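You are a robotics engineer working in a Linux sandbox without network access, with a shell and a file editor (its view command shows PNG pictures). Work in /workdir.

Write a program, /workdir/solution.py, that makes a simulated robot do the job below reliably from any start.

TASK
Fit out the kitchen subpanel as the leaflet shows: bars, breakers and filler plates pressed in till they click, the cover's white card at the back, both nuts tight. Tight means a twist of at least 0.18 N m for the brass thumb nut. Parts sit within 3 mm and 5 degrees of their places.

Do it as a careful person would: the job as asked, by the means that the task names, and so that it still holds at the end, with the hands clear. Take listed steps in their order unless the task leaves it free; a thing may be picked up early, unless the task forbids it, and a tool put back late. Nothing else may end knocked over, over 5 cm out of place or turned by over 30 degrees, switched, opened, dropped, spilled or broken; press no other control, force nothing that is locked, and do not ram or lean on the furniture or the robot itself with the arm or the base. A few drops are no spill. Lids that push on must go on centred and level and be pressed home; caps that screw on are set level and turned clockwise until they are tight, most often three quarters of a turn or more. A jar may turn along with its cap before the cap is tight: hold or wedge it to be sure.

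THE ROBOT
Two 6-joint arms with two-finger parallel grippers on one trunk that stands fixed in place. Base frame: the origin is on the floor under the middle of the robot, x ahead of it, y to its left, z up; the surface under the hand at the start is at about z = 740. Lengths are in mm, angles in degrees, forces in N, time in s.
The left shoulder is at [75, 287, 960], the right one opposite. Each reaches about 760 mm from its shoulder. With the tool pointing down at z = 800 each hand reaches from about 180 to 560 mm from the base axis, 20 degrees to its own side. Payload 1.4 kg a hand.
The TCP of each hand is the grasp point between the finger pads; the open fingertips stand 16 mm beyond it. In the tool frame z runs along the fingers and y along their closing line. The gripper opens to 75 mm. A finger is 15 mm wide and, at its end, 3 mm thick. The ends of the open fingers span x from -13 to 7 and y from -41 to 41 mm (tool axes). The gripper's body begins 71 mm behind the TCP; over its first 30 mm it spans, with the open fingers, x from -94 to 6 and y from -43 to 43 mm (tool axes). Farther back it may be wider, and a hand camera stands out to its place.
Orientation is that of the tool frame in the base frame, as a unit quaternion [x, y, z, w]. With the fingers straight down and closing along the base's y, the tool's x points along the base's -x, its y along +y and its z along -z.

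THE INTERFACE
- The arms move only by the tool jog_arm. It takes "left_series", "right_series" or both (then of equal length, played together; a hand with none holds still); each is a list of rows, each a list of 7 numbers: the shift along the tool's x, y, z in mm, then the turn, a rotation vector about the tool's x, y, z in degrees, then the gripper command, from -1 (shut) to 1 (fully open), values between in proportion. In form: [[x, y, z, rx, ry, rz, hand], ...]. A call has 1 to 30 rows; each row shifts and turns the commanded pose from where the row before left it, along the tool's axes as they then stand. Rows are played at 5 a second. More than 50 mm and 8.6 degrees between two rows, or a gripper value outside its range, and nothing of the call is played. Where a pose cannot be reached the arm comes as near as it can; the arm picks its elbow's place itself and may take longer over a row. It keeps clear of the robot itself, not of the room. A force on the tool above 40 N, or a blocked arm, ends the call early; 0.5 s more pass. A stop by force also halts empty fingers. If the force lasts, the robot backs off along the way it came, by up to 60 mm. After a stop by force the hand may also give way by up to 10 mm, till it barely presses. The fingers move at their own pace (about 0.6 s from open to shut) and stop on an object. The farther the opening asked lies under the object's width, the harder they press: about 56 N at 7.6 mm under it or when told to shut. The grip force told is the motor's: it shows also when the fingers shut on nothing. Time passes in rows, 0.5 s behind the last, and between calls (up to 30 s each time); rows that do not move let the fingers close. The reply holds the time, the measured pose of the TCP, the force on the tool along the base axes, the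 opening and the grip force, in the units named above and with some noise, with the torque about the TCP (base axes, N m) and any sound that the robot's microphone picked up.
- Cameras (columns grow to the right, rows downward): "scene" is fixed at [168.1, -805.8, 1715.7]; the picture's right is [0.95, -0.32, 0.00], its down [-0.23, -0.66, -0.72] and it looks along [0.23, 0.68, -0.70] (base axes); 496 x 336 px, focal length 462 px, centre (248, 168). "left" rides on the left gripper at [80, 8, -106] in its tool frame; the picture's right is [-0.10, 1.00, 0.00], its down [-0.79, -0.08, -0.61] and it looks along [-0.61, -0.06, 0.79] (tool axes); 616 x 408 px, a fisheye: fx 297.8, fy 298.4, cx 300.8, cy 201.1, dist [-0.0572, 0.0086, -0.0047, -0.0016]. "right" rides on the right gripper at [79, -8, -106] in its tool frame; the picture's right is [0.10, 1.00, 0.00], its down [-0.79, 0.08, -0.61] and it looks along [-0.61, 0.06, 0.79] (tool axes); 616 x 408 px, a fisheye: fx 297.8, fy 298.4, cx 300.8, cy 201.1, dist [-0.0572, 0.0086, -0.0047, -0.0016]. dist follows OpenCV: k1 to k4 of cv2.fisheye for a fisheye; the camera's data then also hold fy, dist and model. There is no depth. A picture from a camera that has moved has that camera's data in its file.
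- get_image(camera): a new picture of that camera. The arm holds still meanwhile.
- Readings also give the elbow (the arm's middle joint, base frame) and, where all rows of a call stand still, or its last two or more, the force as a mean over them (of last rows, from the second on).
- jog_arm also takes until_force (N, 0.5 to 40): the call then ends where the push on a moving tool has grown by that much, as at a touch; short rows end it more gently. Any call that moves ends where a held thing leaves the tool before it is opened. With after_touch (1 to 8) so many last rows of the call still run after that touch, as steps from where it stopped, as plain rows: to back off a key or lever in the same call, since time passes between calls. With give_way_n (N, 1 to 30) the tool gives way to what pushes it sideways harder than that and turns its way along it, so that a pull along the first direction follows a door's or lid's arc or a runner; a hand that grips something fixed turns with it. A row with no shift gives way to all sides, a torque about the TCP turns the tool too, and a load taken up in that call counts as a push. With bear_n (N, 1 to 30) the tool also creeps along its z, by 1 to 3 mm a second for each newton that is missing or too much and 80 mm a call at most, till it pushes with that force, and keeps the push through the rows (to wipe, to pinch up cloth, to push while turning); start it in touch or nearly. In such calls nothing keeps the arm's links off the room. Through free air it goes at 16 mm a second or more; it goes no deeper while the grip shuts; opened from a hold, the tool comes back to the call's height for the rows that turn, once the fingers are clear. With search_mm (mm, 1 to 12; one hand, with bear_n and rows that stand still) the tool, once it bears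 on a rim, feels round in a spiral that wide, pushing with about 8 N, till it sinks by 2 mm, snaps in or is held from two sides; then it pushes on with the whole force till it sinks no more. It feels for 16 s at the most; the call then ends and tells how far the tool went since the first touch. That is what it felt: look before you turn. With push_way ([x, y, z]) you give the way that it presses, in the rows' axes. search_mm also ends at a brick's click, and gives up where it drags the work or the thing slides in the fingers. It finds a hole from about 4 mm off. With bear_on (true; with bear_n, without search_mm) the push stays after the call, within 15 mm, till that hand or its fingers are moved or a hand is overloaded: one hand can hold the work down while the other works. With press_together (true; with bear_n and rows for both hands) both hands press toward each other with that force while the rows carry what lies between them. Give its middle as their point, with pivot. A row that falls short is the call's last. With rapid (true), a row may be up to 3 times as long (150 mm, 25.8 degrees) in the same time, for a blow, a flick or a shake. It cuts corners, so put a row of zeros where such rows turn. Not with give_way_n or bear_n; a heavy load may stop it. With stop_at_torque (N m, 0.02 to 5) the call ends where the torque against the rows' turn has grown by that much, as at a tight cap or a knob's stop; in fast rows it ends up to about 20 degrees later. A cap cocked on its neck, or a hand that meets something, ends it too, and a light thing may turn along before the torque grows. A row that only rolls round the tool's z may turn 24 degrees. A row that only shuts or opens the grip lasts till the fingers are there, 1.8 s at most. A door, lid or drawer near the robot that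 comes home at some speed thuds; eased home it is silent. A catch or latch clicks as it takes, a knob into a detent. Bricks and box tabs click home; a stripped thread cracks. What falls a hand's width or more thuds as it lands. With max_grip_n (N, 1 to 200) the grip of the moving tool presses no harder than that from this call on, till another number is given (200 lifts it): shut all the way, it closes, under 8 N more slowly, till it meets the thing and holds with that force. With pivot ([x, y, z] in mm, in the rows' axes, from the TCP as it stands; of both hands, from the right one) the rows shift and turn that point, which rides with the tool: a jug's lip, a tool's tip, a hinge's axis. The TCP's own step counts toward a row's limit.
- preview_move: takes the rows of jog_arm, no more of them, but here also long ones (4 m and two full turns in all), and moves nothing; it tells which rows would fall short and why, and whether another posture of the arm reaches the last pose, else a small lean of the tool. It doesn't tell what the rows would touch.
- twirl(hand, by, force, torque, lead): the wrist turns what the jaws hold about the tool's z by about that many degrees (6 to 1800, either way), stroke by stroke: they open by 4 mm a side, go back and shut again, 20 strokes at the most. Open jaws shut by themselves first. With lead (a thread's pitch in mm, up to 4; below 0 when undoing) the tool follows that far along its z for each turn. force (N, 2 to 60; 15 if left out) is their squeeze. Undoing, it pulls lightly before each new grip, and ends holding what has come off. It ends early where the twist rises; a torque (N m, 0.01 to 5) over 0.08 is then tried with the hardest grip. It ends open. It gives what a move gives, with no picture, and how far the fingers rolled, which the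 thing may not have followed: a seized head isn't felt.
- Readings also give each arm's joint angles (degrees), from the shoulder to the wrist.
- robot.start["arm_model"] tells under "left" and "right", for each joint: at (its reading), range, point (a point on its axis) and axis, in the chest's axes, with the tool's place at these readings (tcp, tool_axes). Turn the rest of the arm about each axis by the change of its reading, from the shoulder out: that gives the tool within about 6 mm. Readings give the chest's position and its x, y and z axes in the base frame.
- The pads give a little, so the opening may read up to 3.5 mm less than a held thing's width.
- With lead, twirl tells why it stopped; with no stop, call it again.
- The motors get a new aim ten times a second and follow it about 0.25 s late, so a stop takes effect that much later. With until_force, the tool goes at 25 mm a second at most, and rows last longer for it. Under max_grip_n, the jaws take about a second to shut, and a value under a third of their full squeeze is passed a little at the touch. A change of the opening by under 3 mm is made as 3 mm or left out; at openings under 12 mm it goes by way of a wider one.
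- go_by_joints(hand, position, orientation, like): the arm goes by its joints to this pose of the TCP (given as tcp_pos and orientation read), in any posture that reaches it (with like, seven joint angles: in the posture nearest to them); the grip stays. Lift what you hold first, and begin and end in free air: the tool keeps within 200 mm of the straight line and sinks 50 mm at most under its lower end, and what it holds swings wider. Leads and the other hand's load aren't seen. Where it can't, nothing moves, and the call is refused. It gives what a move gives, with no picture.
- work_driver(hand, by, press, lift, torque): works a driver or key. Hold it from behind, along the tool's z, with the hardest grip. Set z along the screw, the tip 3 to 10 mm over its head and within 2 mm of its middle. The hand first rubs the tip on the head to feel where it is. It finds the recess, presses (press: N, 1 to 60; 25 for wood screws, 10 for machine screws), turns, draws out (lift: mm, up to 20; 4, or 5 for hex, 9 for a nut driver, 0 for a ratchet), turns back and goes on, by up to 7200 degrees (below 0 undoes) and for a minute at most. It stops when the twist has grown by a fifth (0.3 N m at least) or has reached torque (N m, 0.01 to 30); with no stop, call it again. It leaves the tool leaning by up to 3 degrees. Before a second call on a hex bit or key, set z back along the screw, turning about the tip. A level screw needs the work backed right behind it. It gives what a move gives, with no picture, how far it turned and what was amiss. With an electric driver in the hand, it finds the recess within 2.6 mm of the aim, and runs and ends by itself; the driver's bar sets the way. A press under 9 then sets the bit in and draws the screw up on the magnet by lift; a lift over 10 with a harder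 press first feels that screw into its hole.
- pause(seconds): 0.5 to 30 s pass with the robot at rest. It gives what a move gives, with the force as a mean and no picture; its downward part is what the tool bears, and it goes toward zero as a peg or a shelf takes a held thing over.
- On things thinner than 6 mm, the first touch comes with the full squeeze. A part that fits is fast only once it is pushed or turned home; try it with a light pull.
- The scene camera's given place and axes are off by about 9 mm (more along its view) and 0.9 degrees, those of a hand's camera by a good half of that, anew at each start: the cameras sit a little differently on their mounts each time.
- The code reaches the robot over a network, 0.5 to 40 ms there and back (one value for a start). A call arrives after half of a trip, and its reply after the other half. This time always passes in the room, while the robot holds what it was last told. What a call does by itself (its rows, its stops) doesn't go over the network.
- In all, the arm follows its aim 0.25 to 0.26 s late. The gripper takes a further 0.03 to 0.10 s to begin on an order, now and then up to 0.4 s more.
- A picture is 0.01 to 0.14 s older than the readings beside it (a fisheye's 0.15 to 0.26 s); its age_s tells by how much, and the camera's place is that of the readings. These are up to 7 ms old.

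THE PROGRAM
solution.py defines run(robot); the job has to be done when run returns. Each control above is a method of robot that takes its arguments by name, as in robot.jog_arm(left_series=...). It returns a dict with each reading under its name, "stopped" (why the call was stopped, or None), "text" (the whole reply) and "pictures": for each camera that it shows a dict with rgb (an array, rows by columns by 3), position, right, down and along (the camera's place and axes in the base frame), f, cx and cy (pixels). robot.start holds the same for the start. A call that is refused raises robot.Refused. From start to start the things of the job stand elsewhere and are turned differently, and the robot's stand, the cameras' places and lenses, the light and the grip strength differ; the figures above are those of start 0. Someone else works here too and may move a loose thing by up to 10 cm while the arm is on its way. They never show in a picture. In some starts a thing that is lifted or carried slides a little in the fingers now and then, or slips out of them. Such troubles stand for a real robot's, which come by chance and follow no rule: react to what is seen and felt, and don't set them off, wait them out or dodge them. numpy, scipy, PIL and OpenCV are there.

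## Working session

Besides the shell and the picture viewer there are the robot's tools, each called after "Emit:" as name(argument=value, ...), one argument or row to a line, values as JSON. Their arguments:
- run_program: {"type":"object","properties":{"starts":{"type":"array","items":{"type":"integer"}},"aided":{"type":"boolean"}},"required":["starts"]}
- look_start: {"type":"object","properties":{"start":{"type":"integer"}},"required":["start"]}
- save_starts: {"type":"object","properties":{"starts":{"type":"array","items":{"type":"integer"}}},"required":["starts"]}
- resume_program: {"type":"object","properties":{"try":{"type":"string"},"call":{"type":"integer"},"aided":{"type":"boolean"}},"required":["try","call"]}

Start 0 reads:
t: 0.0
left_tcp_pos: [261.5, 85.3, 994.7]
left_orientation: [-0.001, 1.0, -0.004, 0.008]
left_ft_force: [0.1, 0.4, -0.7]
left_torque: [-0.02, -0.03, 0.03]
left_grip_width: 75.0
left_grip_force: 0.0
left_joint angles: [41.3, 11.0, 0.0, 89.0, 79.1, 90.3, 41.4]
left_elbow: [112.9, 254.2, 1218.9]
right_tcp_pos: [333.5, -211.1, 963.4]
right_orientation: [0.001, 1.0, 0.002, -0.001]
right_ft_force: [-1.0, -0.9, -0.1]
right_torque: [-0.01, 0.0, -0.01]
right_grip_width: 75.0
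right_grip_force: 0.0
right_joint angles: [15.5, 12.7, 0.0, 94.2, 73.1, 89.8, 15.7]
right_elbow: [135.0, -278.9, 1218.1]
chest position: [0.1, -0.0, 959.8]
chest axes: [[1.0, -0.0002, 0.0], [0.0002, 1.0, 0.0], [0.0, 0.0, 1.0]]
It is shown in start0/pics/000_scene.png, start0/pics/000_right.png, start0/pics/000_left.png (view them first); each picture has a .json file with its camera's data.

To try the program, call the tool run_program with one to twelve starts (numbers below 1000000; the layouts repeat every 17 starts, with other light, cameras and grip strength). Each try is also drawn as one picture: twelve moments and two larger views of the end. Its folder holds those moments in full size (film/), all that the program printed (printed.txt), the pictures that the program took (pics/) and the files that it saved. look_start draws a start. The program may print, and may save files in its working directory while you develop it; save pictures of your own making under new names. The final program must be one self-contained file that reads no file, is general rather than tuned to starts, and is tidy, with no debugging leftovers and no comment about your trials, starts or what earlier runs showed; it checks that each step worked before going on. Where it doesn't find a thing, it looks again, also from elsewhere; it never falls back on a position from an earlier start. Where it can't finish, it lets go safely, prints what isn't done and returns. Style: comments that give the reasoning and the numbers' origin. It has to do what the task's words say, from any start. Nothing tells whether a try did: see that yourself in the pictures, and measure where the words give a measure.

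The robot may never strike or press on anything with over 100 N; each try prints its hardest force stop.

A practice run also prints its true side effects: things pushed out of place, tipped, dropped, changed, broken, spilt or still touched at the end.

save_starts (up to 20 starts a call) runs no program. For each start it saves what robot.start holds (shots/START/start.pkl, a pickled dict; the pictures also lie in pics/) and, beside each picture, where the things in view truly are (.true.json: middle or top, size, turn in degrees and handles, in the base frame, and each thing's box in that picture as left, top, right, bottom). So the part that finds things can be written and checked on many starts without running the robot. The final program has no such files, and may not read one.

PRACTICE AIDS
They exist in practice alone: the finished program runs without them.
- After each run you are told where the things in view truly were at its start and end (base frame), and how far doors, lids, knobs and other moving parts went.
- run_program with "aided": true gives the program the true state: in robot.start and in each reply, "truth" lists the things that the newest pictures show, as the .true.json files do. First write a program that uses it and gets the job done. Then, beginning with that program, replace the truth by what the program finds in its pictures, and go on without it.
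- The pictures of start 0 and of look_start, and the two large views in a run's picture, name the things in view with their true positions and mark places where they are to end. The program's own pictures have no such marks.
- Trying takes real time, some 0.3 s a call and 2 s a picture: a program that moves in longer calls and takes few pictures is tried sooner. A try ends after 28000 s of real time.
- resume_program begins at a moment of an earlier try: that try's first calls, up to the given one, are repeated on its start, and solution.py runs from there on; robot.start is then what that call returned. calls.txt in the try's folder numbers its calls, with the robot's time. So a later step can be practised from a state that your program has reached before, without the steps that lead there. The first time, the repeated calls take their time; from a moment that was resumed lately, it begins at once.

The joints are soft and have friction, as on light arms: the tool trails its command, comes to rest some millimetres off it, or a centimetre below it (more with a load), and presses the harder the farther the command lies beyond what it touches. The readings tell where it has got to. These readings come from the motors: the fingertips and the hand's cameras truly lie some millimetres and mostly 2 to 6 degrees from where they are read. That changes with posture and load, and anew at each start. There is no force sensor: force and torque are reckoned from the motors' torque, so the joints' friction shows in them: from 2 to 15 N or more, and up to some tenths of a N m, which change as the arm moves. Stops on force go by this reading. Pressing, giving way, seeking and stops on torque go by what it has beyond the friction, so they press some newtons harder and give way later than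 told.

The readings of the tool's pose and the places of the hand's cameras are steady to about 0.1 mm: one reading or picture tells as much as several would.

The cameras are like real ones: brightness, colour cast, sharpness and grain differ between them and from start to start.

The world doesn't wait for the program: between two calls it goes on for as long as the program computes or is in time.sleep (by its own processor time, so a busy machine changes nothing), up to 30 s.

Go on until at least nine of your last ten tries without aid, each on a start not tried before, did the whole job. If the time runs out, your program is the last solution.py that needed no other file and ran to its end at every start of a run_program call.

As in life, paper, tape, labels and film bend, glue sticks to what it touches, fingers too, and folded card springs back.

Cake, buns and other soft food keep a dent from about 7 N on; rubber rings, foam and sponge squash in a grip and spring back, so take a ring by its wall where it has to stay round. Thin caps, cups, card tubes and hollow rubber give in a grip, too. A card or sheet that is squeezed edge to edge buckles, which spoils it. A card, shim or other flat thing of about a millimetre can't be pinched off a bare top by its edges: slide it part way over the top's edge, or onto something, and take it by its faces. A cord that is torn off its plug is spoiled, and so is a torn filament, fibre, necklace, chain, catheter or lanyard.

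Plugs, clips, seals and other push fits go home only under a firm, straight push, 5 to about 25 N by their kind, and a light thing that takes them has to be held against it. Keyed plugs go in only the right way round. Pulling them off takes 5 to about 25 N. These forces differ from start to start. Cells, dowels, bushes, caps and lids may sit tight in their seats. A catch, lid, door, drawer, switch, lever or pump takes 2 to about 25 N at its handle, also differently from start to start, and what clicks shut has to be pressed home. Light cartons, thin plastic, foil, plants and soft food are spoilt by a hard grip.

```bash
cd /workdir; ls -laR . | head -50; cat start0/pics/*.json; nproc; free -g; python3 -c "import cv2, scipy, numpy; print(cv2.__version__, scipy.__version__, numpy.__version__)"; pip list 2>/dev/null
```

```text
.:
total 16
drwxr-xr-x  4 agent agent 4096 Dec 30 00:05 .
drwxr-xr-x 22 root  root  4096 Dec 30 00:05 ..
drwxr-xr-x  2 agent agent 4096 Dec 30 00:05 pics
drwxr-xr-x  3 agent agent 4096 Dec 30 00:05 start0

./pics:
total 8
drwxr-xr-x 2 agent agent 4096 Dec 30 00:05 .
drwxr-xr-x 4 agent agent 4096 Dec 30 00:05 ..

./start0:
total 12
drwxr-xr-x 3 agent agent 4096 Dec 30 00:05 .
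drwxr-xr-x 4 agent agent 4096 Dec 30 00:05 ..
drwxr-xr-x 2 agent agent 4096 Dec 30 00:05 pics

./start0/pics:
total 1112
drwxr-xr-x 2 agent agent   4096 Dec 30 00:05 .
drwxr-xr-x 3 agent agent   4096 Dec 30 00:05 ..
-rw-r--r-- 1 agent agent    274 Jan  1  1970 000_left.json
-rw-r--r-- 1 agent agent 404645 Jan  1  1970 000_left.png
-rw-r--r-- 1 agent agent    274 Jan  1  1970 000_right.json
-rw-r--r-- 1 agent agent 413642 Jan  1  1970 000_right.png
-rw-r--r-- 1 agent agent    197 Jan  1  1970 000_scene.json
-rw-r--r-- 1 agent agent 298130 Jan  1  1970 000_scene.png
{"position": [180.5, 94.3, 1099.2], "right": [0.0973, 0.9952, -0.0059], "down": [0.7762, -0.0722, 0.6264], "along": [0.6229, -0.0656, -0.7795], "f": 297.8, "cx": 300.8, "cy": 201.1, "fy": 298.4, "dist": [-0.0572, 0.0086, -0.0047, -0.0016], "model": "fisheye", "age_s": 0.23}{"position": [253.7, -219.1, 1069.2], "right": [-0.0941, 0.9956, 0.0023], "down": [0.7879, 0.073, 0.6115], "along": [0.6087, 0.0594, -0.7912], "f": 297.8, "cx": 300.8, "cy": 201.1, "fy": 298.4, "dist": [-0.0572, 0.0086, -0.0047, -0.0016], "model": "fisheye", "age_s": 0.208}{"position": [168.1, -805.8, 1715.7], "right": [0.9466, -0.3223, 0.0], "down": [-0.2252, -0.6614, -0.7154], "along": [0.2306, 0.6772, -0.6987], "f": 461.6, "cx": 248.0, "cy": 168.0, "age_s": 0.092}2
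               total        used        free      shared  buff/cache   available
Mem:               3           0           3           0           0           3
Swap:              0           0           0
4.12.0 1.16.1 2.3.5
```

View /workdir/start0/pics/000_scene.png

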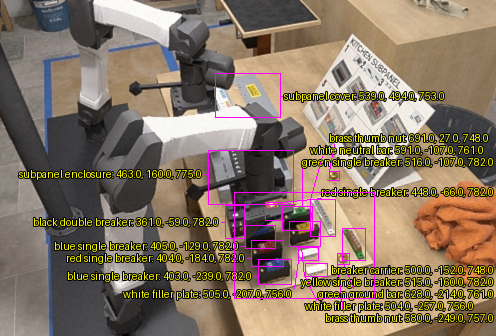

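View /workdir/start0/pics/000_right.png

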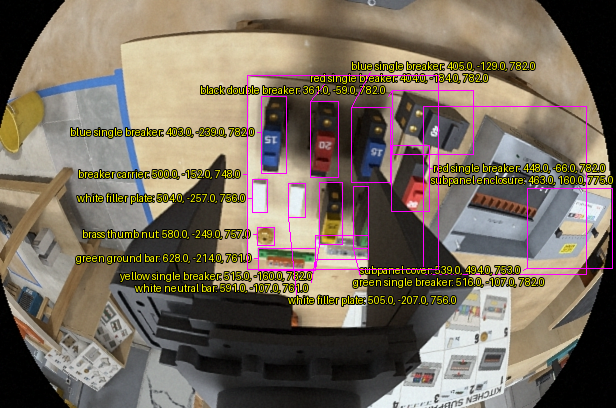

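View /workdir/start0/pics/000_left.png

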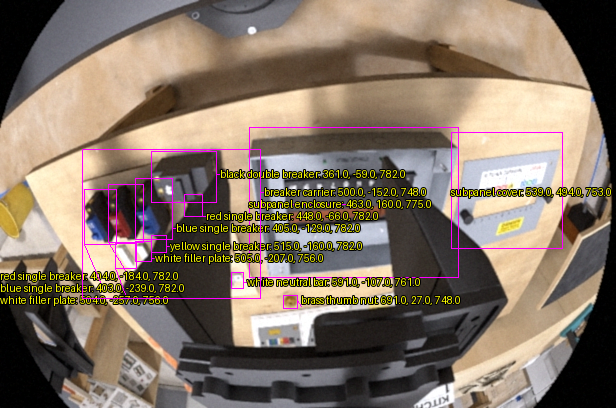

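Emit:
save_starts(
  starts=[0,1,2,3,4,5,6,7,8,9,10,11,12,13,14,15,16],
)

```text
shots/0: start.pkl, pics/000_scene.true.json, pics/000_right.true.json, pics/000_left.true.json
shots/1: start.pkl, pics/000_scene.true.json, pics/000_right.true.json, pics/000_left.true.json
shots/2: start.pkl, pics/000_scene.true.json, pics/000_right.true.json, pics/000_left.true.json
shots/3: start.pkl, pics/000_scene.true.json, pics/000_right.true.json, pics/000_left.true.json
shots/4: start.pkl, pics/000_scene.true.json, pics/000_right.true.json, pics/000_left.true.json
shots/5: start.pkl, pics/000_scene.true.json, pics/000_right.true.json, pics/000_left.true.json
shots/6: start.pkl, pics/000_scene.true.json, pics/000_right.true.json, pics/000_left.true.json
shots/7: start.pkl, pics/000_scene.true.json, pics/000_right.true.json, pics/000_left.true.json
shots/8: start.pkl, pics/000_scene.true.json, pics/000_right.true.json, pics/000_left.true.json
shots/9: start.pkl, pics/000_scene.true.json, pics/000_right.true.json, pics/000_left.true.json
shots/10: start.pkl, pics/000_scene.true.json, pics/000_right.true.json, pics/000_left.true.json
shots/11: start.pkl, pics/000_scene.true.json, pics/000_right.true.json, pics/000_left.true.json
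shots/12: start.pkl, pics/000_scene.true.json, pics/000_right.true.json, pics/000_left.true.json
shots/13: start.pkl, pics/000_scene.true.json, pics/000_right.true.json, pics/000_left.true.json
shots/14: start.pkl, pics/000_scene.true.json, pics/000_right.true.json, pics/000_left.true.json
shots/15: start.pkl, pics/000_scene.true.json, pics/000_right.true.json, pics/000_left.true.json
shots/16: start.pkl, pics/000_scene.true.json, pics/000_right.true.json, pics/000_left.true.json
```

```bash
cd /workdir; ls -R shots/0; cat shots/0/pics/000_scene.true.json; echo; python3 -c "
import pickle
s=pickle.load(open('shots/0/start.pkl','rb'))
for k,v in s.items():
    if k=='pictures':
        for c,p in v.items(): print(c,{a:(b if a!='rgb' else b.shape) for a,b in p.items()})
    else: print(k,':',v)
"
```

```text
shots/0:
pics
start.pkl

shots/0/pics:
000_left.json
000_left.png
000_left.true.json
000_right.json
000_right.png
000_right.true.json
000_scene.json
000_scene.png
000_scene.true.json
{"time_s": 0.0, "things": [{"name": "subpanel enclosure", "centre": [463.0, 160.0, 775.0], "size": [270.0, 210.0, 71.0], "yaw": -96.0, "tilt": 0, "foot_top_z": [740.0, 811.0], "box": [208, 150, 293, 204]}, {"name": "subpanel cover", "centre": [539.0, 494.0, 753.0], "size": [278.0, 218.0, 26.0], "yaw": 90.0, "tilt": 0, "foot_top_z": [740.0, 766.0], "box": [215, 73, 280, 117]}, {"name": "black double breaker", "centre": [361.0, -59.0, 782.0], "size": [37.0, 76.0, 67.0], "yaw": -7.0, "tilt": 0, "foot_top_z": [749.0, 816.0], "box": [225, 205, 244, 238]}, {"name": "red single breaker", "centre": [448.0, -66.0, 782.0], "size": [18.0, 76.0, 67.0], "yaw": 87.0, "tilt": 0, "foot_top_z": [749.0, 816.0], "box": [265, 202, 281, 220]}, {"name": "red single breaker", "centre": [404.0, -184.0, 782.0],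 "size": [18.0, 76.0, 67.0], "yaw": -91.0, "tilt": 0, "foot_top_z": [749.0, 816.0], "box": [251, 240, 283, 266]}, {"name": "yellow single breaker", "centre": [515.0, -160.0, 782.0], "size": [18.0, 76.0, 67.0], "yaw": -91.0, "tilt": 0, "foot_top_z": [749.0, 816.0], "box": [289, 221, 320, 246]}, {"name": "blue single breaker", "centre": [405.0, -129.0, 782.0], "size": [18.0, 76.0, 67.0], "yaw": -91.0, "tilt": 0, "foot_top_z": [749.0, 816.0], "box": [245, 225, 275, 248]}, {"name": "green single breaker", "centre": [516.0, -107.0, 782.0], "size": [18.0, 76.0, 67.0], "yaw": -91.0, "tilt": 0, "foot_top_z": [749.0, 816.0], "box": [282, 206, 312, 230]}, {"name": "blue single breaker", "centre": [403.0, -239.0, 782.0], "size": [18.0, 76.0, 67.0], "yaw": -91.0, "tilt": 0, "foot_top_z": [749.0, 816.0], "box": [258, 259, 291, 284]}, {"name": "white neutral bar", "centre": [591.0, -107.0, 761.0], "size": [126.0, 16.0, 24.0], "yaw": -91.0, "tilt": 0, "foot_top_z": [749.0, 773.0], "box": [310, 199, 335, 236]}, {"name": "green ground bar", "centre": [628.0, -214.0, 761.0], "size": [94.0, 16.0, 24.0], "yaw": -91.0, "tilt": 0, "foot_top_z": [749.0, 773.0], "box": [342, 228, 365, 260]}, {"name": "white filler plate", "centre": [505.0, -207.0, 756.0], "size": [18.0, 49.0, 15.0], "yaw": -91.0, "tilt": 0, "foot_top_z": [749.0, 764.0], "box": [298, 247, 318, 260]}, {"name": "white filler plate", "centre": [504.0, -257.0, 756.0], "size": [18.0, 49.0, 15.0], "yaw": -91.0, "tilt": 0, "foot_top_z": [749.0, 764.0], "box": [305, 263, 327, 276]}, {"name": "brass thumb nut", "centre": [580.0, -249.0, 757.0], "size": [26.0, 26.0, 16.0], "yaw": -91.0, "tilt": 0, "foot_top_z": [749.0, 765.0], "box": [337, 253, 349, 264]}, {"name": "brass thumb nut", "centre": [691.0, 27.0, 748.0], "size": [26.0, 26.0, 16.0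], "yaw": -166.0, "tilt": 0, "foot_top_z": [740.0, 756.0], "box": [329, 171, 339, 180]}, {"name": "breaker carrier", "centre": [500.0, -152.0, 748.0], "size": [250.0, 310.0, 17.0], "yaw": -91.0, "tilt": 0, "foot_top_z": [740.0, 757.0], "box": [234, 192, 374, 298]}]}
stopped : None
text : t: 0.0
left_tcp_pos: [261.5, 85.3, 994.7]
left_orientation: [-0.001, 1.0, -0.004, 0.008]
left_ft_force: [0.1, 0.4, -0.7]
left_torque: [-0.02, -0.03, 0.03]
left_grip_width: 75.0
left_grip_force: 0.0
left_joint angles: [41.3, 11.0, 0.0, 89.0, 79.1, 90.3, 41.4]
left_elbow: [112.9, 254.2, 1218.9]
right_tcp_pos: [333.5, -211.1, 963.4]
right_orientation: [0.001, 1.0, 0.002, -0.001]
right_ft_force: [-1.0, -0.9, -0.1]
right_torque: [-0.01, 0.0, -0.01]
right_grip_width: 75.0
right_grip_force: 0.0
right_joint angles: [15.5, 12.7, 0.0, 94.2, 73.1, 89.8, 15.7]
right_elbow: [135.0, -278.9, 1218.1]
chest position: [0.1, -0.0, 959.8]
chest axes: [[1.0, -0.0002, 0.0], [0.0002, 1.0, 0.0], [0.0, 0.0, 1.0]]
t : 0.0
left_tcp_pos : [261.5, 85.3, 994.7]
left_orientation : [-0.001, 1.0, -0.004, 0.008]
left_ft_force : [0.1, 0.4, -0.7]
left_torque : [-0.02, -0.03, 0.03]
left_grip_width : 75.0
left_grip_force : 0.0
left_joint angles : [41.3, 11.0, 0.0, 89.0, 79.1, 90.3, 41.4]
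left_elbow : [112.9, 254.2, 1218.9]
right_tcp_pos : [333.5, -211.1, 963.4]
right_orientation : [0.001, 1.0, 0.002, -0.001]
right_ft_force : [-1.0, -0.9, -0.1]
right_torque : [-0.01, 0.0, -0.01]
right_grip_width : 75.0
right_grip_force : 0.0
right_joint angles : [15.5, 12.7, 0.0, 94.2, 73.1, 89.8, 15.7]
right_elbow : [135.0, -278.9, 1218.1]
chest position : [0.1, -0.0, 959.8]
chest axes : [[1.0, -0.0002, 0.0], [0.0002, 1.0, 0.0], [0.0, 0.0, 1.0]]
scene {'position': array([ 168.1, -805.8, 1715.7]), 'right': array([ 0.9466, -0.3223,  0.    ]), 'down': array([-0.2252, -0.6614, -0.7154]), 'along': array([ 0.2306,  0.6772, -0.6987]), 'f': 461.6, 'cx': 248.0, 'cy': 168.0, 'age_s': 0.092, 'rgb': (336, 496, 3)}
right {'position': array([ 253.7, -219.1, 1069.2]), 'right': array([-0.0941,  0.9956,  0.0023]), 'down': array([0.7879, 0.073 , 0.6115]), 'along': array([ 0.6087,  0.0594, -0.7912]), 'f': 297.8, 'cx': 300.8, 'cy': 201.1, 'fy': 298.4, 'dist': array([-0.0572,  0.0086, -0.0047, -0.0016]), 'model': 'fisheye', 'age_s': 0.208, 'rgb': (408, 616, 3)}
left {'position': array([ 180.5,   94.3, 1099.2]), 'right': array([ 0.0973,  0.9952, -0.0059]), 'down': array([ 0.7762, -0.0722,  0.6264]), 'along': array([ 0.6229, -0.0656, -0.7795]), 'f': 297.8, 'cx': 300.8, 'cy': 201.1, 'fy': 298.4, 'dist': array([-0.0572,  0.0086, -0.0047, -0.0016]), 'model': 'fisheye', 'age_s': 0.23, 'rgb': (408, 616, 3)}
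arm_model : {'left': {'at': [41.31, 11.0, 0.01, 89.0, 79.05, 90.34, 41.39], 'range': [[-148.0, 173.0], [-88.0, 118.0], [0.0, 0.0], [2.0, 175.0], [-88.0, 88.0], [2.0, 178.0], [-118.0, 118.0]], 'point': [[60.0, 300.0, -40.9], [75.0, 286.8, 0.0], [75.0, 286.8, 0.0], [112.8, 253.5, 259.2], [301.9, 87.4, 275.7], [332.5, 60.5, 202.4], [303.4, 86.4, 166.4]], 'axis': [[0.0, 0.0, -1.0], [0.6601, 0.7512, 0.0], [0.0, 0.0, 0.0], [0.6601, 0.7512, 0.0], [0.6601, 0.7512, 0.0], [0.7511, -0.66, 0.0165], [-0.0164, 0.0064, 0.9998]], 'slides': [False, False, False, False, False, False, False], 'tcp': [261.6, 85.5, 34.7], 'tool_axes': [[-0.9999, -0.0015, -0.0164], [-0.0014, 1.0, -0.0064], [0.0164, -0.0064, -0.9998]]}, 'right': {'at': [15.52, 12.7, 0.0, 94.24, 73.12, 89.76, 15.65], 'range': [[-148.0, 173.0], [-88.0, 118.0], [0.0, 0.0], [2.0, 175.0], [-88.0, 88.0], [2.0, 178.0], [-118.0, 118.0]], 'point': [[60.0, -300.0, -40.9], [79.3, -294.6, 0.0], [79.3, -294.6, 0.0], [135.2, -279.1, 257.5], [377.8, -211.7, 243.6], [415.8, -201.2, 169.5], [377.7, -211.6, 134.3]], 'axis': [[0.0, 0.0, 1.0], [-0.2675, 0.9636, 0.0], [0.0, 0.0, 0.0], [-0.2675, 0.9636, 0.0], [-0.2675, 0.9636, 0.0], [-0.9636, -0.2675, 0.001], [-0.0021, 0.0038, -1.0]], 'slides': [False, False, False, False, False, False, False], 'tcp': [333.4, -211.0, 3.4], 'tool_axes': [[-1.0, 0.0024, 0.0021], [0.0024, 1.0, 0.0037], [-0.0021, 0.0038, -1.0]]}}
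```

```bash
cd /workdir; mkdir -p v tools; cat > tools/mont.py <<'E'
import sys,cv2,numpy as np
def mont(files,out,cols=2,scale=1.0):
    ims=[cv2.imread(f) if isinstance(f,str) else f for f in files]
    ims=[cv2.resize(i,None,fx=scale,fy=scale,interpolation=cv2.INTER_CUBIC) for i in ims]
    h=max(i.shape[0] for i in ims);w=max(i.shape[1] for i in ims)
    rows=(len(ims)+cols-1)//cols
    M=np.zeros((rows*h,cols*w,3),np.uint8)
    for k,i in enumerate(ims):
        r,c=divmod(k,cols);M[r*h:r*h+i.shape[0],c*w:c*w+i.shape[1]]=i
    cv2.imwrite(out,M)
if __name__=='__main__':
    mont(sys.argv[4:],sys.argv[1],int(sys.argv[2]),float(sys.argv[3]))
E
python3 tools/mont.py v/a.png 1 3 shots/0/pics/000_scene.png
python3 tools/mont.py v/b.png 3 1 shots/{1,2,3,4,5,6,7,8,9}/pics/000_scene.png
python3 - <<'E'
import json
for s in range(17):
    T={}
    for c in ['scene','left','right']:
        for t in json.load(open(f'/workdir/shots/{s}/pics/000_{c}.true.json'))['things']:
            T[(t['name'],tuple(t['centre']))]=t
    print(s,len(T))
    print('  '+'; '.join(f"{k[0].replace(' single breaker','').replace('subpanel ','').replace(' breaker','')} {int(t['centre'][0])},{int(t['centre'][1])},{int(t['centre'][2])} y{int(t['yaw'])}" for k,t in T.items()))
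E
```

```text
0 16
  enclosure 463,160,775 y-96; cover 539,494,753 y90; black double 361,-59,782 y-7; red 448,-66,782 y87; red 404,-184,782 y-91; yellow 515,-160,782 y-91; blue 405,-129,782 y-91; green 516,-107,782 y-91; blue 403,-239,782 y-91; white neutral bar 591,-107,761 y-91; green ground bar 628,-214,761 y-91; white filler plate 505,-207,756 y-91; white filler plate 504,-257,756 y-91; brass thumb nut 580,-249,757 y-91; brass thumb nut 691,27,748 y-166; breaker carrier 500,-152,748 y-91
1 16
  enclosure 355,49,775 y3; cover 388,440,753 y-18; black double 295,-127,782 y-90; red 405,-117,782 y-90; red 295,-250,782 y-90; yellow 405,-223,782 y-90; blue 295,-195,782 y-90; green 405,-170,782 y-90; blue 295,-305,782 y-90; white neutral bar 480,-168,761 y-90; green ground bar 553,-248,756 y-154; white filler plate 397,-270,756 y-90; white filler plate 397,-320,756 y-90; brass thumb nut 497,-312,757 y-168; brass thumb nut 544,5,748 y57; breaker carrier 390,-215,748 y-90
2 16
  enclosure 364,197,775 y-120; cover 369,555,753 y75; black double 292,-32,782 y-89; red 402,-20,782 y-89; red 295,-155,782 y-89; yellow 404,-125,782 y-89; blue 210,-90,753 y-179; green 403,-72,782 y-89; blue 296,-210,782 y-89; white neutral bar 478,-69,761 y-89; green ground bar 520,-175,761 y-89; white filler plate 397,-173,756 y-89; white filler plate 398,-223,756 y-89; brass thumb nut 474,-211,757 y-89; brass thumb nut 517,-7,757 y57; breaker carrier 389,-118,748 y-89
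3 16
  enclosure 484,159,775 y-163; cover 493,462,753 y94; black double 395,-127,782 y-90; red 484,-42,749 y-54; red 395,-250,782 y-90; yellow 505,-223,782 y-90; blue 395,-195,782 y-90; green 505,-170,782 y-90; blue 395,-305,782 y-90; white neutral bar 580,-168,761 y-90; green ground bar 676,-286,748 y-62; white filler plate 497,-270,756 y-90; white filler plate 497,-320,756 y-90; brass thumb nut 600,-285,757 y58; brass thumb nut 623,-80,752 y-91; breaker carrier 490,-215,748 y-90
4 16
  enclosure 471,130,775 y8; cover 487,421,753 y11; black double 324,-109,765 y179; red 495,-59,753 y89; red 393,-252,782 y-91; yellow 504,-226,782 y-91; blue 394,-197,782 y-91; green 504,-173,782 y-91; blue 393,-307,782 y-91; white neutral bar 579,-173,761 y-91; green ground bar 653,-250,755 y-115; white filler plate 495,-273,756 y-91; white filler plate 495,-323,756 y-91; brass thumb nut 571,-314,757 y-91; brass thumb nut 637,-31,748 y71; breaker carrier 489,-218,748 y-91
5 16
  enclosure 364,141,775 y-82; cover 406,430,753 y-176; black double 295,-77,782 y-90; red 405,-67,782 y-90; red 295,-200,782 y-90; yellow 405,-173,782 y-90; blue 295,-145,782 y-90; green 405,-120,782 y-90; blue 295,-255,782 y-90; white neutral bar 480,-118,761 y-90; green ground bar 555,-204,755 y-63; white filler plate 397,-220,756 y-90; white filler plate 397,-270,756 y-90; brass thumb nut 474,-241,757 y-116; brass thumb nut 540,-18,748 y-45; breaker carrier 390,-165,748 y-90
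6 16
  enclosure 366,122,775 y-85; cover 438,499,753 y-78; black double 295,-77,782 y-90; red 405,-67,782 y-90; red 295,-200,782 y-90; yellow 405,-173,782 y-90; blue 295,-145,782 y-90; green 405,-120,782 y-90; blue 295,-255,782 y-90; white neutral bar 480,-118,761 y-90; green ground bar 578,-203,748 y96; white filler plate 375,-222,756 y-176; white filler plate 397,-270,756 y-90; brass thumb nut 451,-257,757 y-23; brass thumb nut 527,-20,753 y177; breaker carrier 390,-165,748 y-90
7 16
  enclosure 520,284,775 y7; cover 483,610,753 y-32; black double 329,48,768 y161; red 422,87,754 y90; red 395,-100,782 y-90; yellow 505,-73,782 y-90; blue 395,-45,782 y-90; green 505,-20,782 y-90; blue 395,-155,782 y-90; white neutral bar 580,-18,761 y-90; green ground bar 648,-97,757 y-115; white filler plate 474,-122,756 y100; white filler plate 497,-170,756 y-90; brass thumb nut 565,-148,757 y-46; brass thumb nut 646,75,753 y-16; breaker carrier 490,-65,748 y-90
8 16
  enclosure 481,209,775 y-49; cover 517,570,753 y-106; black double 395,-27,782 y-90; red 505,-17,782 y-90; red 395,-150,782 y-90; yellow 505,-123,782 y-90; blue 395,-95,782 y-90; green 505,-70,782 y-90; blue 395,-205,782 y-90; white neutral bar 580,-68,761 y-90; green ground bar 707,-149,748 y82; white filler plate 497,-170,756 y-90; white filler plate 497,-220,756 y-90; brass thumb nut 573,-210,757 y-90; brass thumb nut 623,-30,757 y-90; breaker carrier 490,-115,748 y-90
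9 16
  enclosure 408,201,775 y110; cover 367,568,753 y-75; black double 221,-18,765 y180; red 405,-17,782 y-90; red 295,-150,782 y-90; yellow 405,-123,782 y-90; blue 228,-122,757 y180; green 405,-70,782 y-90; blue 295,-205,782 y-90; white neutral bar 480,-68,761 y-90; green ground bar 520,-175,761 y-90; white filler plate 397,-170,756 y-90; white filler plate 397,-220,756 y-90; brass thumb nut 462,-185,757 y66; brass thumb nut 523,-30,757 y-90; breaker carrier 390,-115,748 y-90
10 16
  enclosure 441,292,775 y24; cover 464,626,753 y97; black double 345,73,782 y-90; red 455,83,782 y-90; red 345,-50,782 y-90; yellow 455,-23,782 y-90; blue 345,5,782 y-90; green 455,30,782 y-90; blue 345,-105,782 y-90; white neutral bar 530,32,761 y-90; green ground bar 632,-57,751 y52; white filler plate 447,-70,756 y-90; white filler plate 464,-125,756 y-99; brass thumb nut 523,-110,757 y-90; brass thumb nut 613,112,748 y-174; breaker carrier 440,-15,748 y-90
11 16
  enclosure 424,195,775 y-91; cover 458,480,753 y-4; black double 345,-27,782 y-90; red 419,28,773 y-100; red 345,-150,782 y-90; yellow 455,-123,782 y-90; blue 284,-90,758 y180; green 455,-70,782 y-90; blue 345,-205,782 y-90; white neutral bar 530,-68,761 y-90; green ground bar 611,-194,755 y-178; white filler plate 447,-170,756 y-90; white filler plate 447,-220,756 y-90; brass thumb nut 523,-210,757 y-90; brass thumb nut 573,-30,757 y-90; breaker carrier 440,-115,748 y-90
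12 16
  enclosure 459,303,775 y95; cover 453,630,753 y168; black double 279,108,767 y-180; red 455,83,782 y-90; red 345,-50,782 y-90; yellow 455,-23,782 y-90; blue 345,5,782 y-90; green 455,30,782 y-90; blue 345,-105,782 y-90; white neutral bar 530,32,761 y-90; green ground bar 622,-48,753 y-33; white filler plate 447,-70,756 y-90; white filler plate 471,-119,756 y54; brass thumb nut 523,-110,757 y-90; brass thumb nut 573,70,757 y-90; breaker carrier 440,-15,748 y-90
13 16
  enclosure 512,234,775 y-86; cover 453,597,753 y74; black double 324,84,763 y124; red 505,33,782 y-90; red 395,-100,782 y-90; yellow 505,-73,782 y-90; blue 395,-45,782 y-90; green 505,-20,782 y-90; blue 395,-155,782 y-90; white neutral bar 580,-18,761 y-90; green ground bar 671,-96,753 y-134; white filler plate 497,-120,756 y-90; white filler plate 497,-170,756 y-90; brass thumb nut 563,-156,757 y138; brass thumb nut 683,152,748 y-107; breaker carrier 490,-65,748 y-90
14 16
  enclosure 460,316,775 y178; cover 461,609,753 y8; black double 347,140,764 y119; red 461,161,773 y-112; red 395,-50,782 y-90; yellow 505,-23,782 y-90; blue 322,51,756 y180; green 505,30,782 y-90; blue 395,-105,782 y-90; white neutral bar 580,52,757 y-89; green ground bar 634,-89,757 y114; white filler plate 497,-70,756 y-90; white filler plate 497,-120,756 y-90; brass thumb nut 573,-110,757 y-90; brass thumb nut 664,163,748 y40; breaker carrier 490,-15,748 y-90
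15 16
  enclosure 393,180,775 y-8; cover 388,515,753 y36; black double 283,-86,782 y-84; red 391,-65,782 y-84; red 295,-208,782 y-84; yellow 402,-170,782 y-84; blue 289,-153,782 y-84; green 396,-118,782 y-84; blue 300,-263,782 y-84; white neutral bar 471,-109,761 y-84; green ground bar 552,-198,755 y-110; white filler plate 373,-214,756 y119; white filler plate 403,-268,756 y-84; brass thumb nut 478,-250,757 y-84; brass thumb nut 556,22,748 y6; breaker carrier 386,-164,748 y-84
16 16
  enclosure 498,238,775 y21; cover 481,610,753 y-109; black double 395,23,782 y-90; red 505,33,782 y-90; red 395,-100,782 y-90; yellow 505,-73,782 y-90; blue 395,-45,782 y-90; green 505,-20,782 y-90; blue 395,-155,782 y-90; white neutral bar 580,-18,761 y-90; green ground bar 627,-152,757 y-60; white filler plate 497,-120,756 y-90; white filler plate 497,-170,756 y-90; brass thumb nut 573,-160,757 y-90; brass thumb nut 623,20,757 y-90; breaker carrier 490,-65,748 y-90
```

View /workdir/v/a.png

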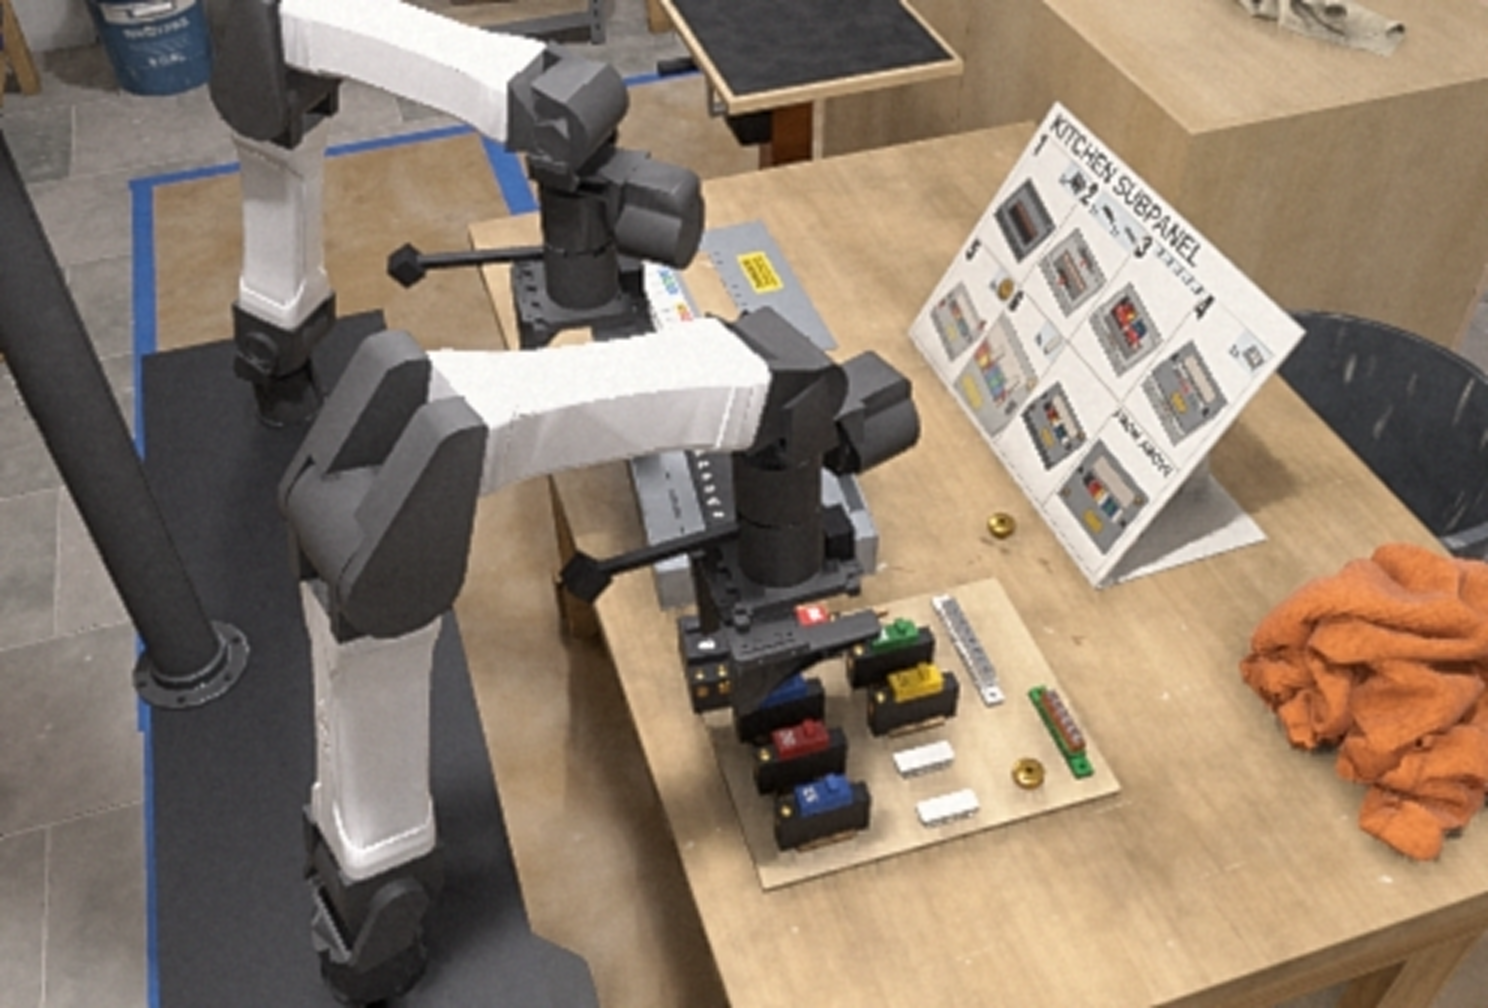

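View /workdir/v/b.png

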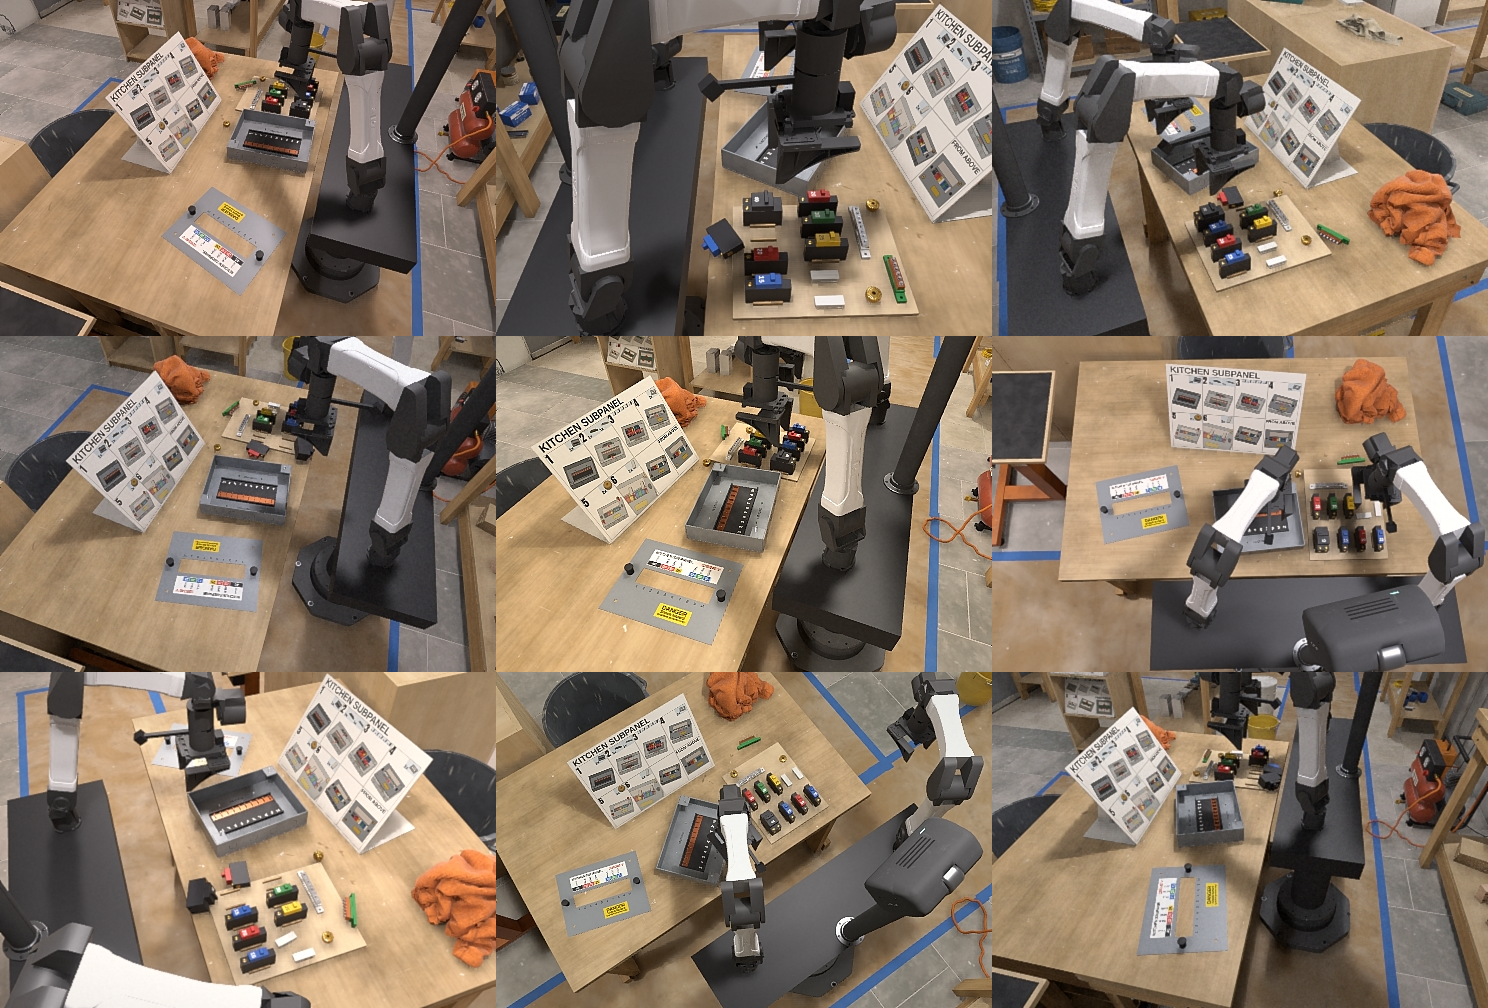

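```bash
cd /workdir; python3 tools/mont.py v/b.png 3 1 shots/{10,11,12,13,14,15,16}/pics/000_scene.png
python3 - <<'E'
import json,pickle
for s in range(17):
    T={}
    for c in ['scene','left','right']:
        for t in json.load(open(f'/workdir/shots/{s}/pics/000_{c}.true.json'))['things']:
            T[(t['name'],tuple(t['centre']))]=t
    st=pickle.load(open(f'/workdir/shots/{s}/start.pkl','rb'))
    print(s,st['left_tcp_pos'],st['right_tcp_pos'],st['chest position'],st['chest axes'][0],st['pictures']['scene']['position'])
    for k,t in T.items():
        if t['tilt']!=0 or set(t)-{'name','centre','size','yaw','tilt','foot_top_z','box'}: print('   ',{a:b for a,b in t.items() if a!='box'})
E
```

```text
0 [261.5, 85.3, 994.7] [333.5, -211.1, 963.4] [0.1, -0.0, 959.8] [1.0, -0.0002, 0.0] [ 168.1 -805.8 1715.7]
1 [273.4, 3.8, 965.1] [325.4, -321.5, 1003.6] [0.2, -0.1, 960.0] [1.0, -0.0002, 0.0] [ 191.7  846.7 1535.2]
    {'name': 'green ground bar', 'centre': [553.0, -248.0, 756.0], 'size': [94.0, 16.0, 24.0], 'yaw': -154.0, 'tilt': 86, 'foot_top_z': [740.0, 771.0]}
2 [300.8, 142.0, 1023.2] [303.0, -141.0, 1013.4] [0.0, -0.1, 960.0] [1.0, -0.0002, 0.0] [ 253.2 -610.6 1411.5]
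    {'name': 'blue single breaker', 'centre': [210.0, -90.0, 753.0], 'size': [18.0, 76.0, 67.0], 'yaw': -179.0, 'tilt': 100, 'foot_top_z': [735.0, 772.0]}
3 [322.3, 88.3, 964.0] [365.9, -204.1, 964.1] [0.1, 0.0, 960.1] [1.0, -0.0002, 0.0] [  99.9 -999.8 1599.6]
    {'name': 'red single breaker', 'centre': [484.0, -42.0, 749.0], 'size': [18.0, 76.0, 67.0], 'yaw': -54.0, 'tilt': 90, 'foot_top_z': [740.0, 758.0]}
    {'name': 'green ground bar', 'centre': [676.0, -286.0, 748.0], 'size': [94.0, 16.0, 24.0], 'yaw': -62.0, 'tilt': 90, 'foot_top_z': [740.0, 756.0]}
    {'name': 'brass thumb nut', 'centre': [623.0, -80.0, 752.0], 'size': [26.0, 26.0, 16.0], 'yaw': -91.0, 'tilt': 53, 'foot_top_z': [736.0, 767.0]}
4 [259.2, 86.3, 1016.4] [349.4, -269.2, 964.8] [0.0, -0.1, 960.1] [1.0, -0.0002, 0.0] [ 300.8  746.6 1610.8]
    {'name': 'black double breaker', 'centre': [324.0, -109.0, 765.0], 'size': [37.0, 76.0, 67.0], 'yaw': 179.0, 'tilt': 104, 'foot_top_z': [736.0, 795.0]}
    {'name': 'red single breaker', 'centre': [495.0, -59.0, 753.0], 'size': [18.0, 76.0, 67.0], 'yaw': 89.0, 'tilt': 98, 'foot_top_z': [738.0, 768.0]}
    {'name': 'green ground bar', 'centre': [653.0, -250.0, 755.0], 'size': [94.0, 16.0, 24.0], 'yaw': -115.0, 'tilt': 78, 'foot_top_z': [740.0, 770.0]}
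5 [258.7, 87.5, 1000.7] [298.5, -147.7, 1019.1] [-0.1, -0.2, 959.9] [1.0, -0.0002, 0.0] [  61.7  820.1 1487.7]
    {'name': 'green ground bar', 'centre': [555.0, -204.0, 755.0], 'size': [94.0, 16.0, 24.0], 'yaw': -63.0, 'tilt': 79, 'foot_top_z': [740.0, 770.0]}
6 [315.7, 105.7, 963.8] [343.7, -190.8, 963.2] [-0.0, 0.2, 960.0] [1.0, -0.0002, 0.0] [ -42.1  198.4 2195.8]
    {'name': 'green ground bar', 'centre': [578.0, -203.0, 748.0], 'size': [94.0, 16.0, 24.0], 'yaw': 96.0, 'tilt': 90, 'foot_top_z': [740.0, 756.0]}
    {'name': 'brass thumb nut', 'centre': [527.0, -20.0, 753.0], 'size': [26.0, 26.0, 16.0], 'yaw': 177.0, 'tilt': 90, 'foot_top_z': [735.0, 770.0]}
7 [357.3, 253.7, 963.5] [281.6, -431.6, 961.6] [0.0, 0.1, 960.0] [1.0, -0.0002, 0.0] [ 232.4 -552.8 1701.7]
    {'name': 'black double breaker', 'centre': [329.0, 48.0, 768.0], 'size': [37.0, 76.0, 67.0], 'yaw': 161.0, 'tilt': 71, 'foot_top_z': [740.0, 796.0]}
    {'name': 'red single breaker', 'centre': [422.0, 87.0, 754.0], 'size': [18.0, 76.0, 67.0], 'yaw': 90.0, 'tilt': 91, 'foot_top_z': [739.0, 769.0]}
    {'name': 'green ground bar', 'centre': [648.0, -97.0, 757.0], 'size': [94.0, 16.0, 24.0], 'yaw': -115.0, 'tilt': 75, 'foot_top_z': [740.0, 773.0]}
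    {'name': 'brass thumb nut', 'centre': [646.0, 75.0, 753.0], 'size': [26.0, 26.0, 16.0], 'yaw': -16.0, 'tilt': 90, 'foot_top_z': [735.0, 770.0]}
8 [304.1, 139.0, 964.5] [261.9, -460.0, 1021.8] [-0.2, 0.0, 959.9] [1.0, -0.0002, 0.0] [ -10.1  353.7 2251.2]
    {'name': 'green ground bar', 'centre': [707.0, -149.0, 748.0], 'size': [94.0, 16.0, 24.0], 'yaw': 82.0, 'tilt': 90, 'foot_top_z': [740.0, 756.0]}
9 [298.2, 150.3, 1015.6] [300.7, -147.1, 992.5] [-0.0, -0.0, 960.1] [1.0, -0.0002, 0.0] [ 110.  1050.3 1489. ]
    {'name': 'black double breaker', 'centre': [221.0, -18.0, 765.0], 'size': [37.0, 76.0, 67.0], 'yaw': 180.0, 'tilt': 98, 'foot_top_z': [737.0, 793.0]}
    {'name': 'blue single breaker', 'centre': [228.0, -122.0, 757.0], 'size': [18.0, 76.0, 67.0], 'yaw': 180.0, 'tilt': 89, 'foot_top_z': [740.0, 774.0]}
10 [322.4, 224.2, 991.7] [291.1, -416.5, 961.9] [-0.1, -0.0, 960.2] [1.0, -0.0002, 0.0] [-305.2 1106.  1730.5]
    {'name': 'green ground bar', 'centre': [632.0, -57.0, 751.0], 'size': [94.0, 16.0, 24.0], 'yaw': 52.0, 'tilt': 102, 'foot_top_z': [737.0, 765.0]}
11 [353.4, 180.2, 963.3] [264.9, -460.7, 961.3] [-0.2, 0.1, 959.9] [1.0, -0.0002, 0.0] [ 152.5 -476.1 1736.2]
    {'name': 'blue single breaker', 'centre': [284.0, -90.0, 758.0], 'size': [18.0, 76.0, 67.0], 'yaw': 180.0, 'tilt': 83, 'foot_top_z': [739.0, 777.0]}
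    {'name': 'green ground bar', 'centre': [611.0, -194.0, 755.0], 'size': [94.0, 16.0, 24.0], 'yaw': -178.0, 'tilt': 90, 'foot_top_z': [740.0, 769.0]}
12 [285.4, 174.3, 993.8] [292.2, -415.1, 960.8] [-0.0, -0.0, 960.0] [1.0, 0.0, 0.0] [  11.  1354.1 1590.8]
    {'name': 'black double breaker', 'centre': [279.0, 108.0, 767.0], 'size': [37.0, 76.0, 67.0], 'yaw': -180.0, 'tilt': 75, 'foot_top_z': [740.0, 794.0]}
    {'name': 'green ground bar', 'centre': [622.0, -48.0, 753.0], 'size': [94.0, 16.0, 24.0], 'yaw': -33.0, 'tilt': 90, 'foot_top_z': [740.0, 767.0]}
13 [285.7, 171.5, 1007.5] [275.6, -445.7, 960.5] [0.1, -0.1, 959.6] [1.0, -0.0002, 0.0] [ -25.5 -388.4 1732.6]
    {'name': 'black double breaker', 'centre': [324.0, 84.0, 763.0], 'size': [37.0, 76.0, 67.0], 'yaw': 124.0, 'tilt': 97, 'foot_top_z': [737.0, 790.0]}
    {'name': 'green ground bar', 'centre': [671.0, -96.0, 753.0], 'size': [94.0, 16.0, 24.0], 'yaw': -134.0, 'tilt': 90, 'foot_top_z': [740.0, 766.0]}
14 [314.3, 237.2, 964.2] [299.5, -403.9, 962.1] [-0.1, -0.1, 960.1] [1.0, -0.0002, 0.0] [ 330.  -549.8 1678.5]
    {'name': 'black double breaker', 'centre': [347.0, 140.0, 764.0], 'size': [37.0, 76.0, 67.0], 'yaw': 119.0, 'tilt': 80, 'foot_top_z': [740.0, 788.0]}
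    {'name': 'blue single breaker', 'centre': [322.0, 51.0, 756.0], 'size': [18.0, 76.0, 67.0], 'yaw': 180.0, 'tilt': 79, 'foot_top_z': [739.0, 772.0]}
    {'name': 'white neutral bar', 'centre': [580.0, 52.0, 757.0], 'size': [126.0, 16.0, 24.0], 'yaw': -89.0, 'tilt': 90, 'foot_top_z': [749.0, 765.0]}
    {'name': 'green ground bar', 'centre': [634.0, -89.0, 757.0], 'size': [94.0, 16.0, 24.0], 'yaw': 114.0, 'tilt': 90, 'foot_top_z': [749.0, 765.0]}
15 [264.7, 63.9, 990.4] [335.5, -208.9, 964.2] [0.0, 0.0, 959.8] [1.0, -0.0002, 0.0] [  70.9  205.8 1873.4]
    {'name': 'green ground bar', 'centre': [552.0, -198.0, 755.0], 'size': [94.0, 16.0, 24.0], 'yaw': -110.0, 'tilt': 77, 'foot_top_z': [740.0, 771.0]}
16 [303.9, 140.2, 964.8] [274.2, -441.8, 1008.7] [0.0, 0.1, 960.1] [1.0, -0.0002, 0.0] [ 217.7 1076.1 1463. ]
    {'name': 'green ground bar', 'centre': [627.0, -152.0, 757.0], 'size': [94.0, 16.0, 24.0], 'yaw': -60.0, 'tilt': 90, 'foot_top_z': [749.0, 765.0]}
```

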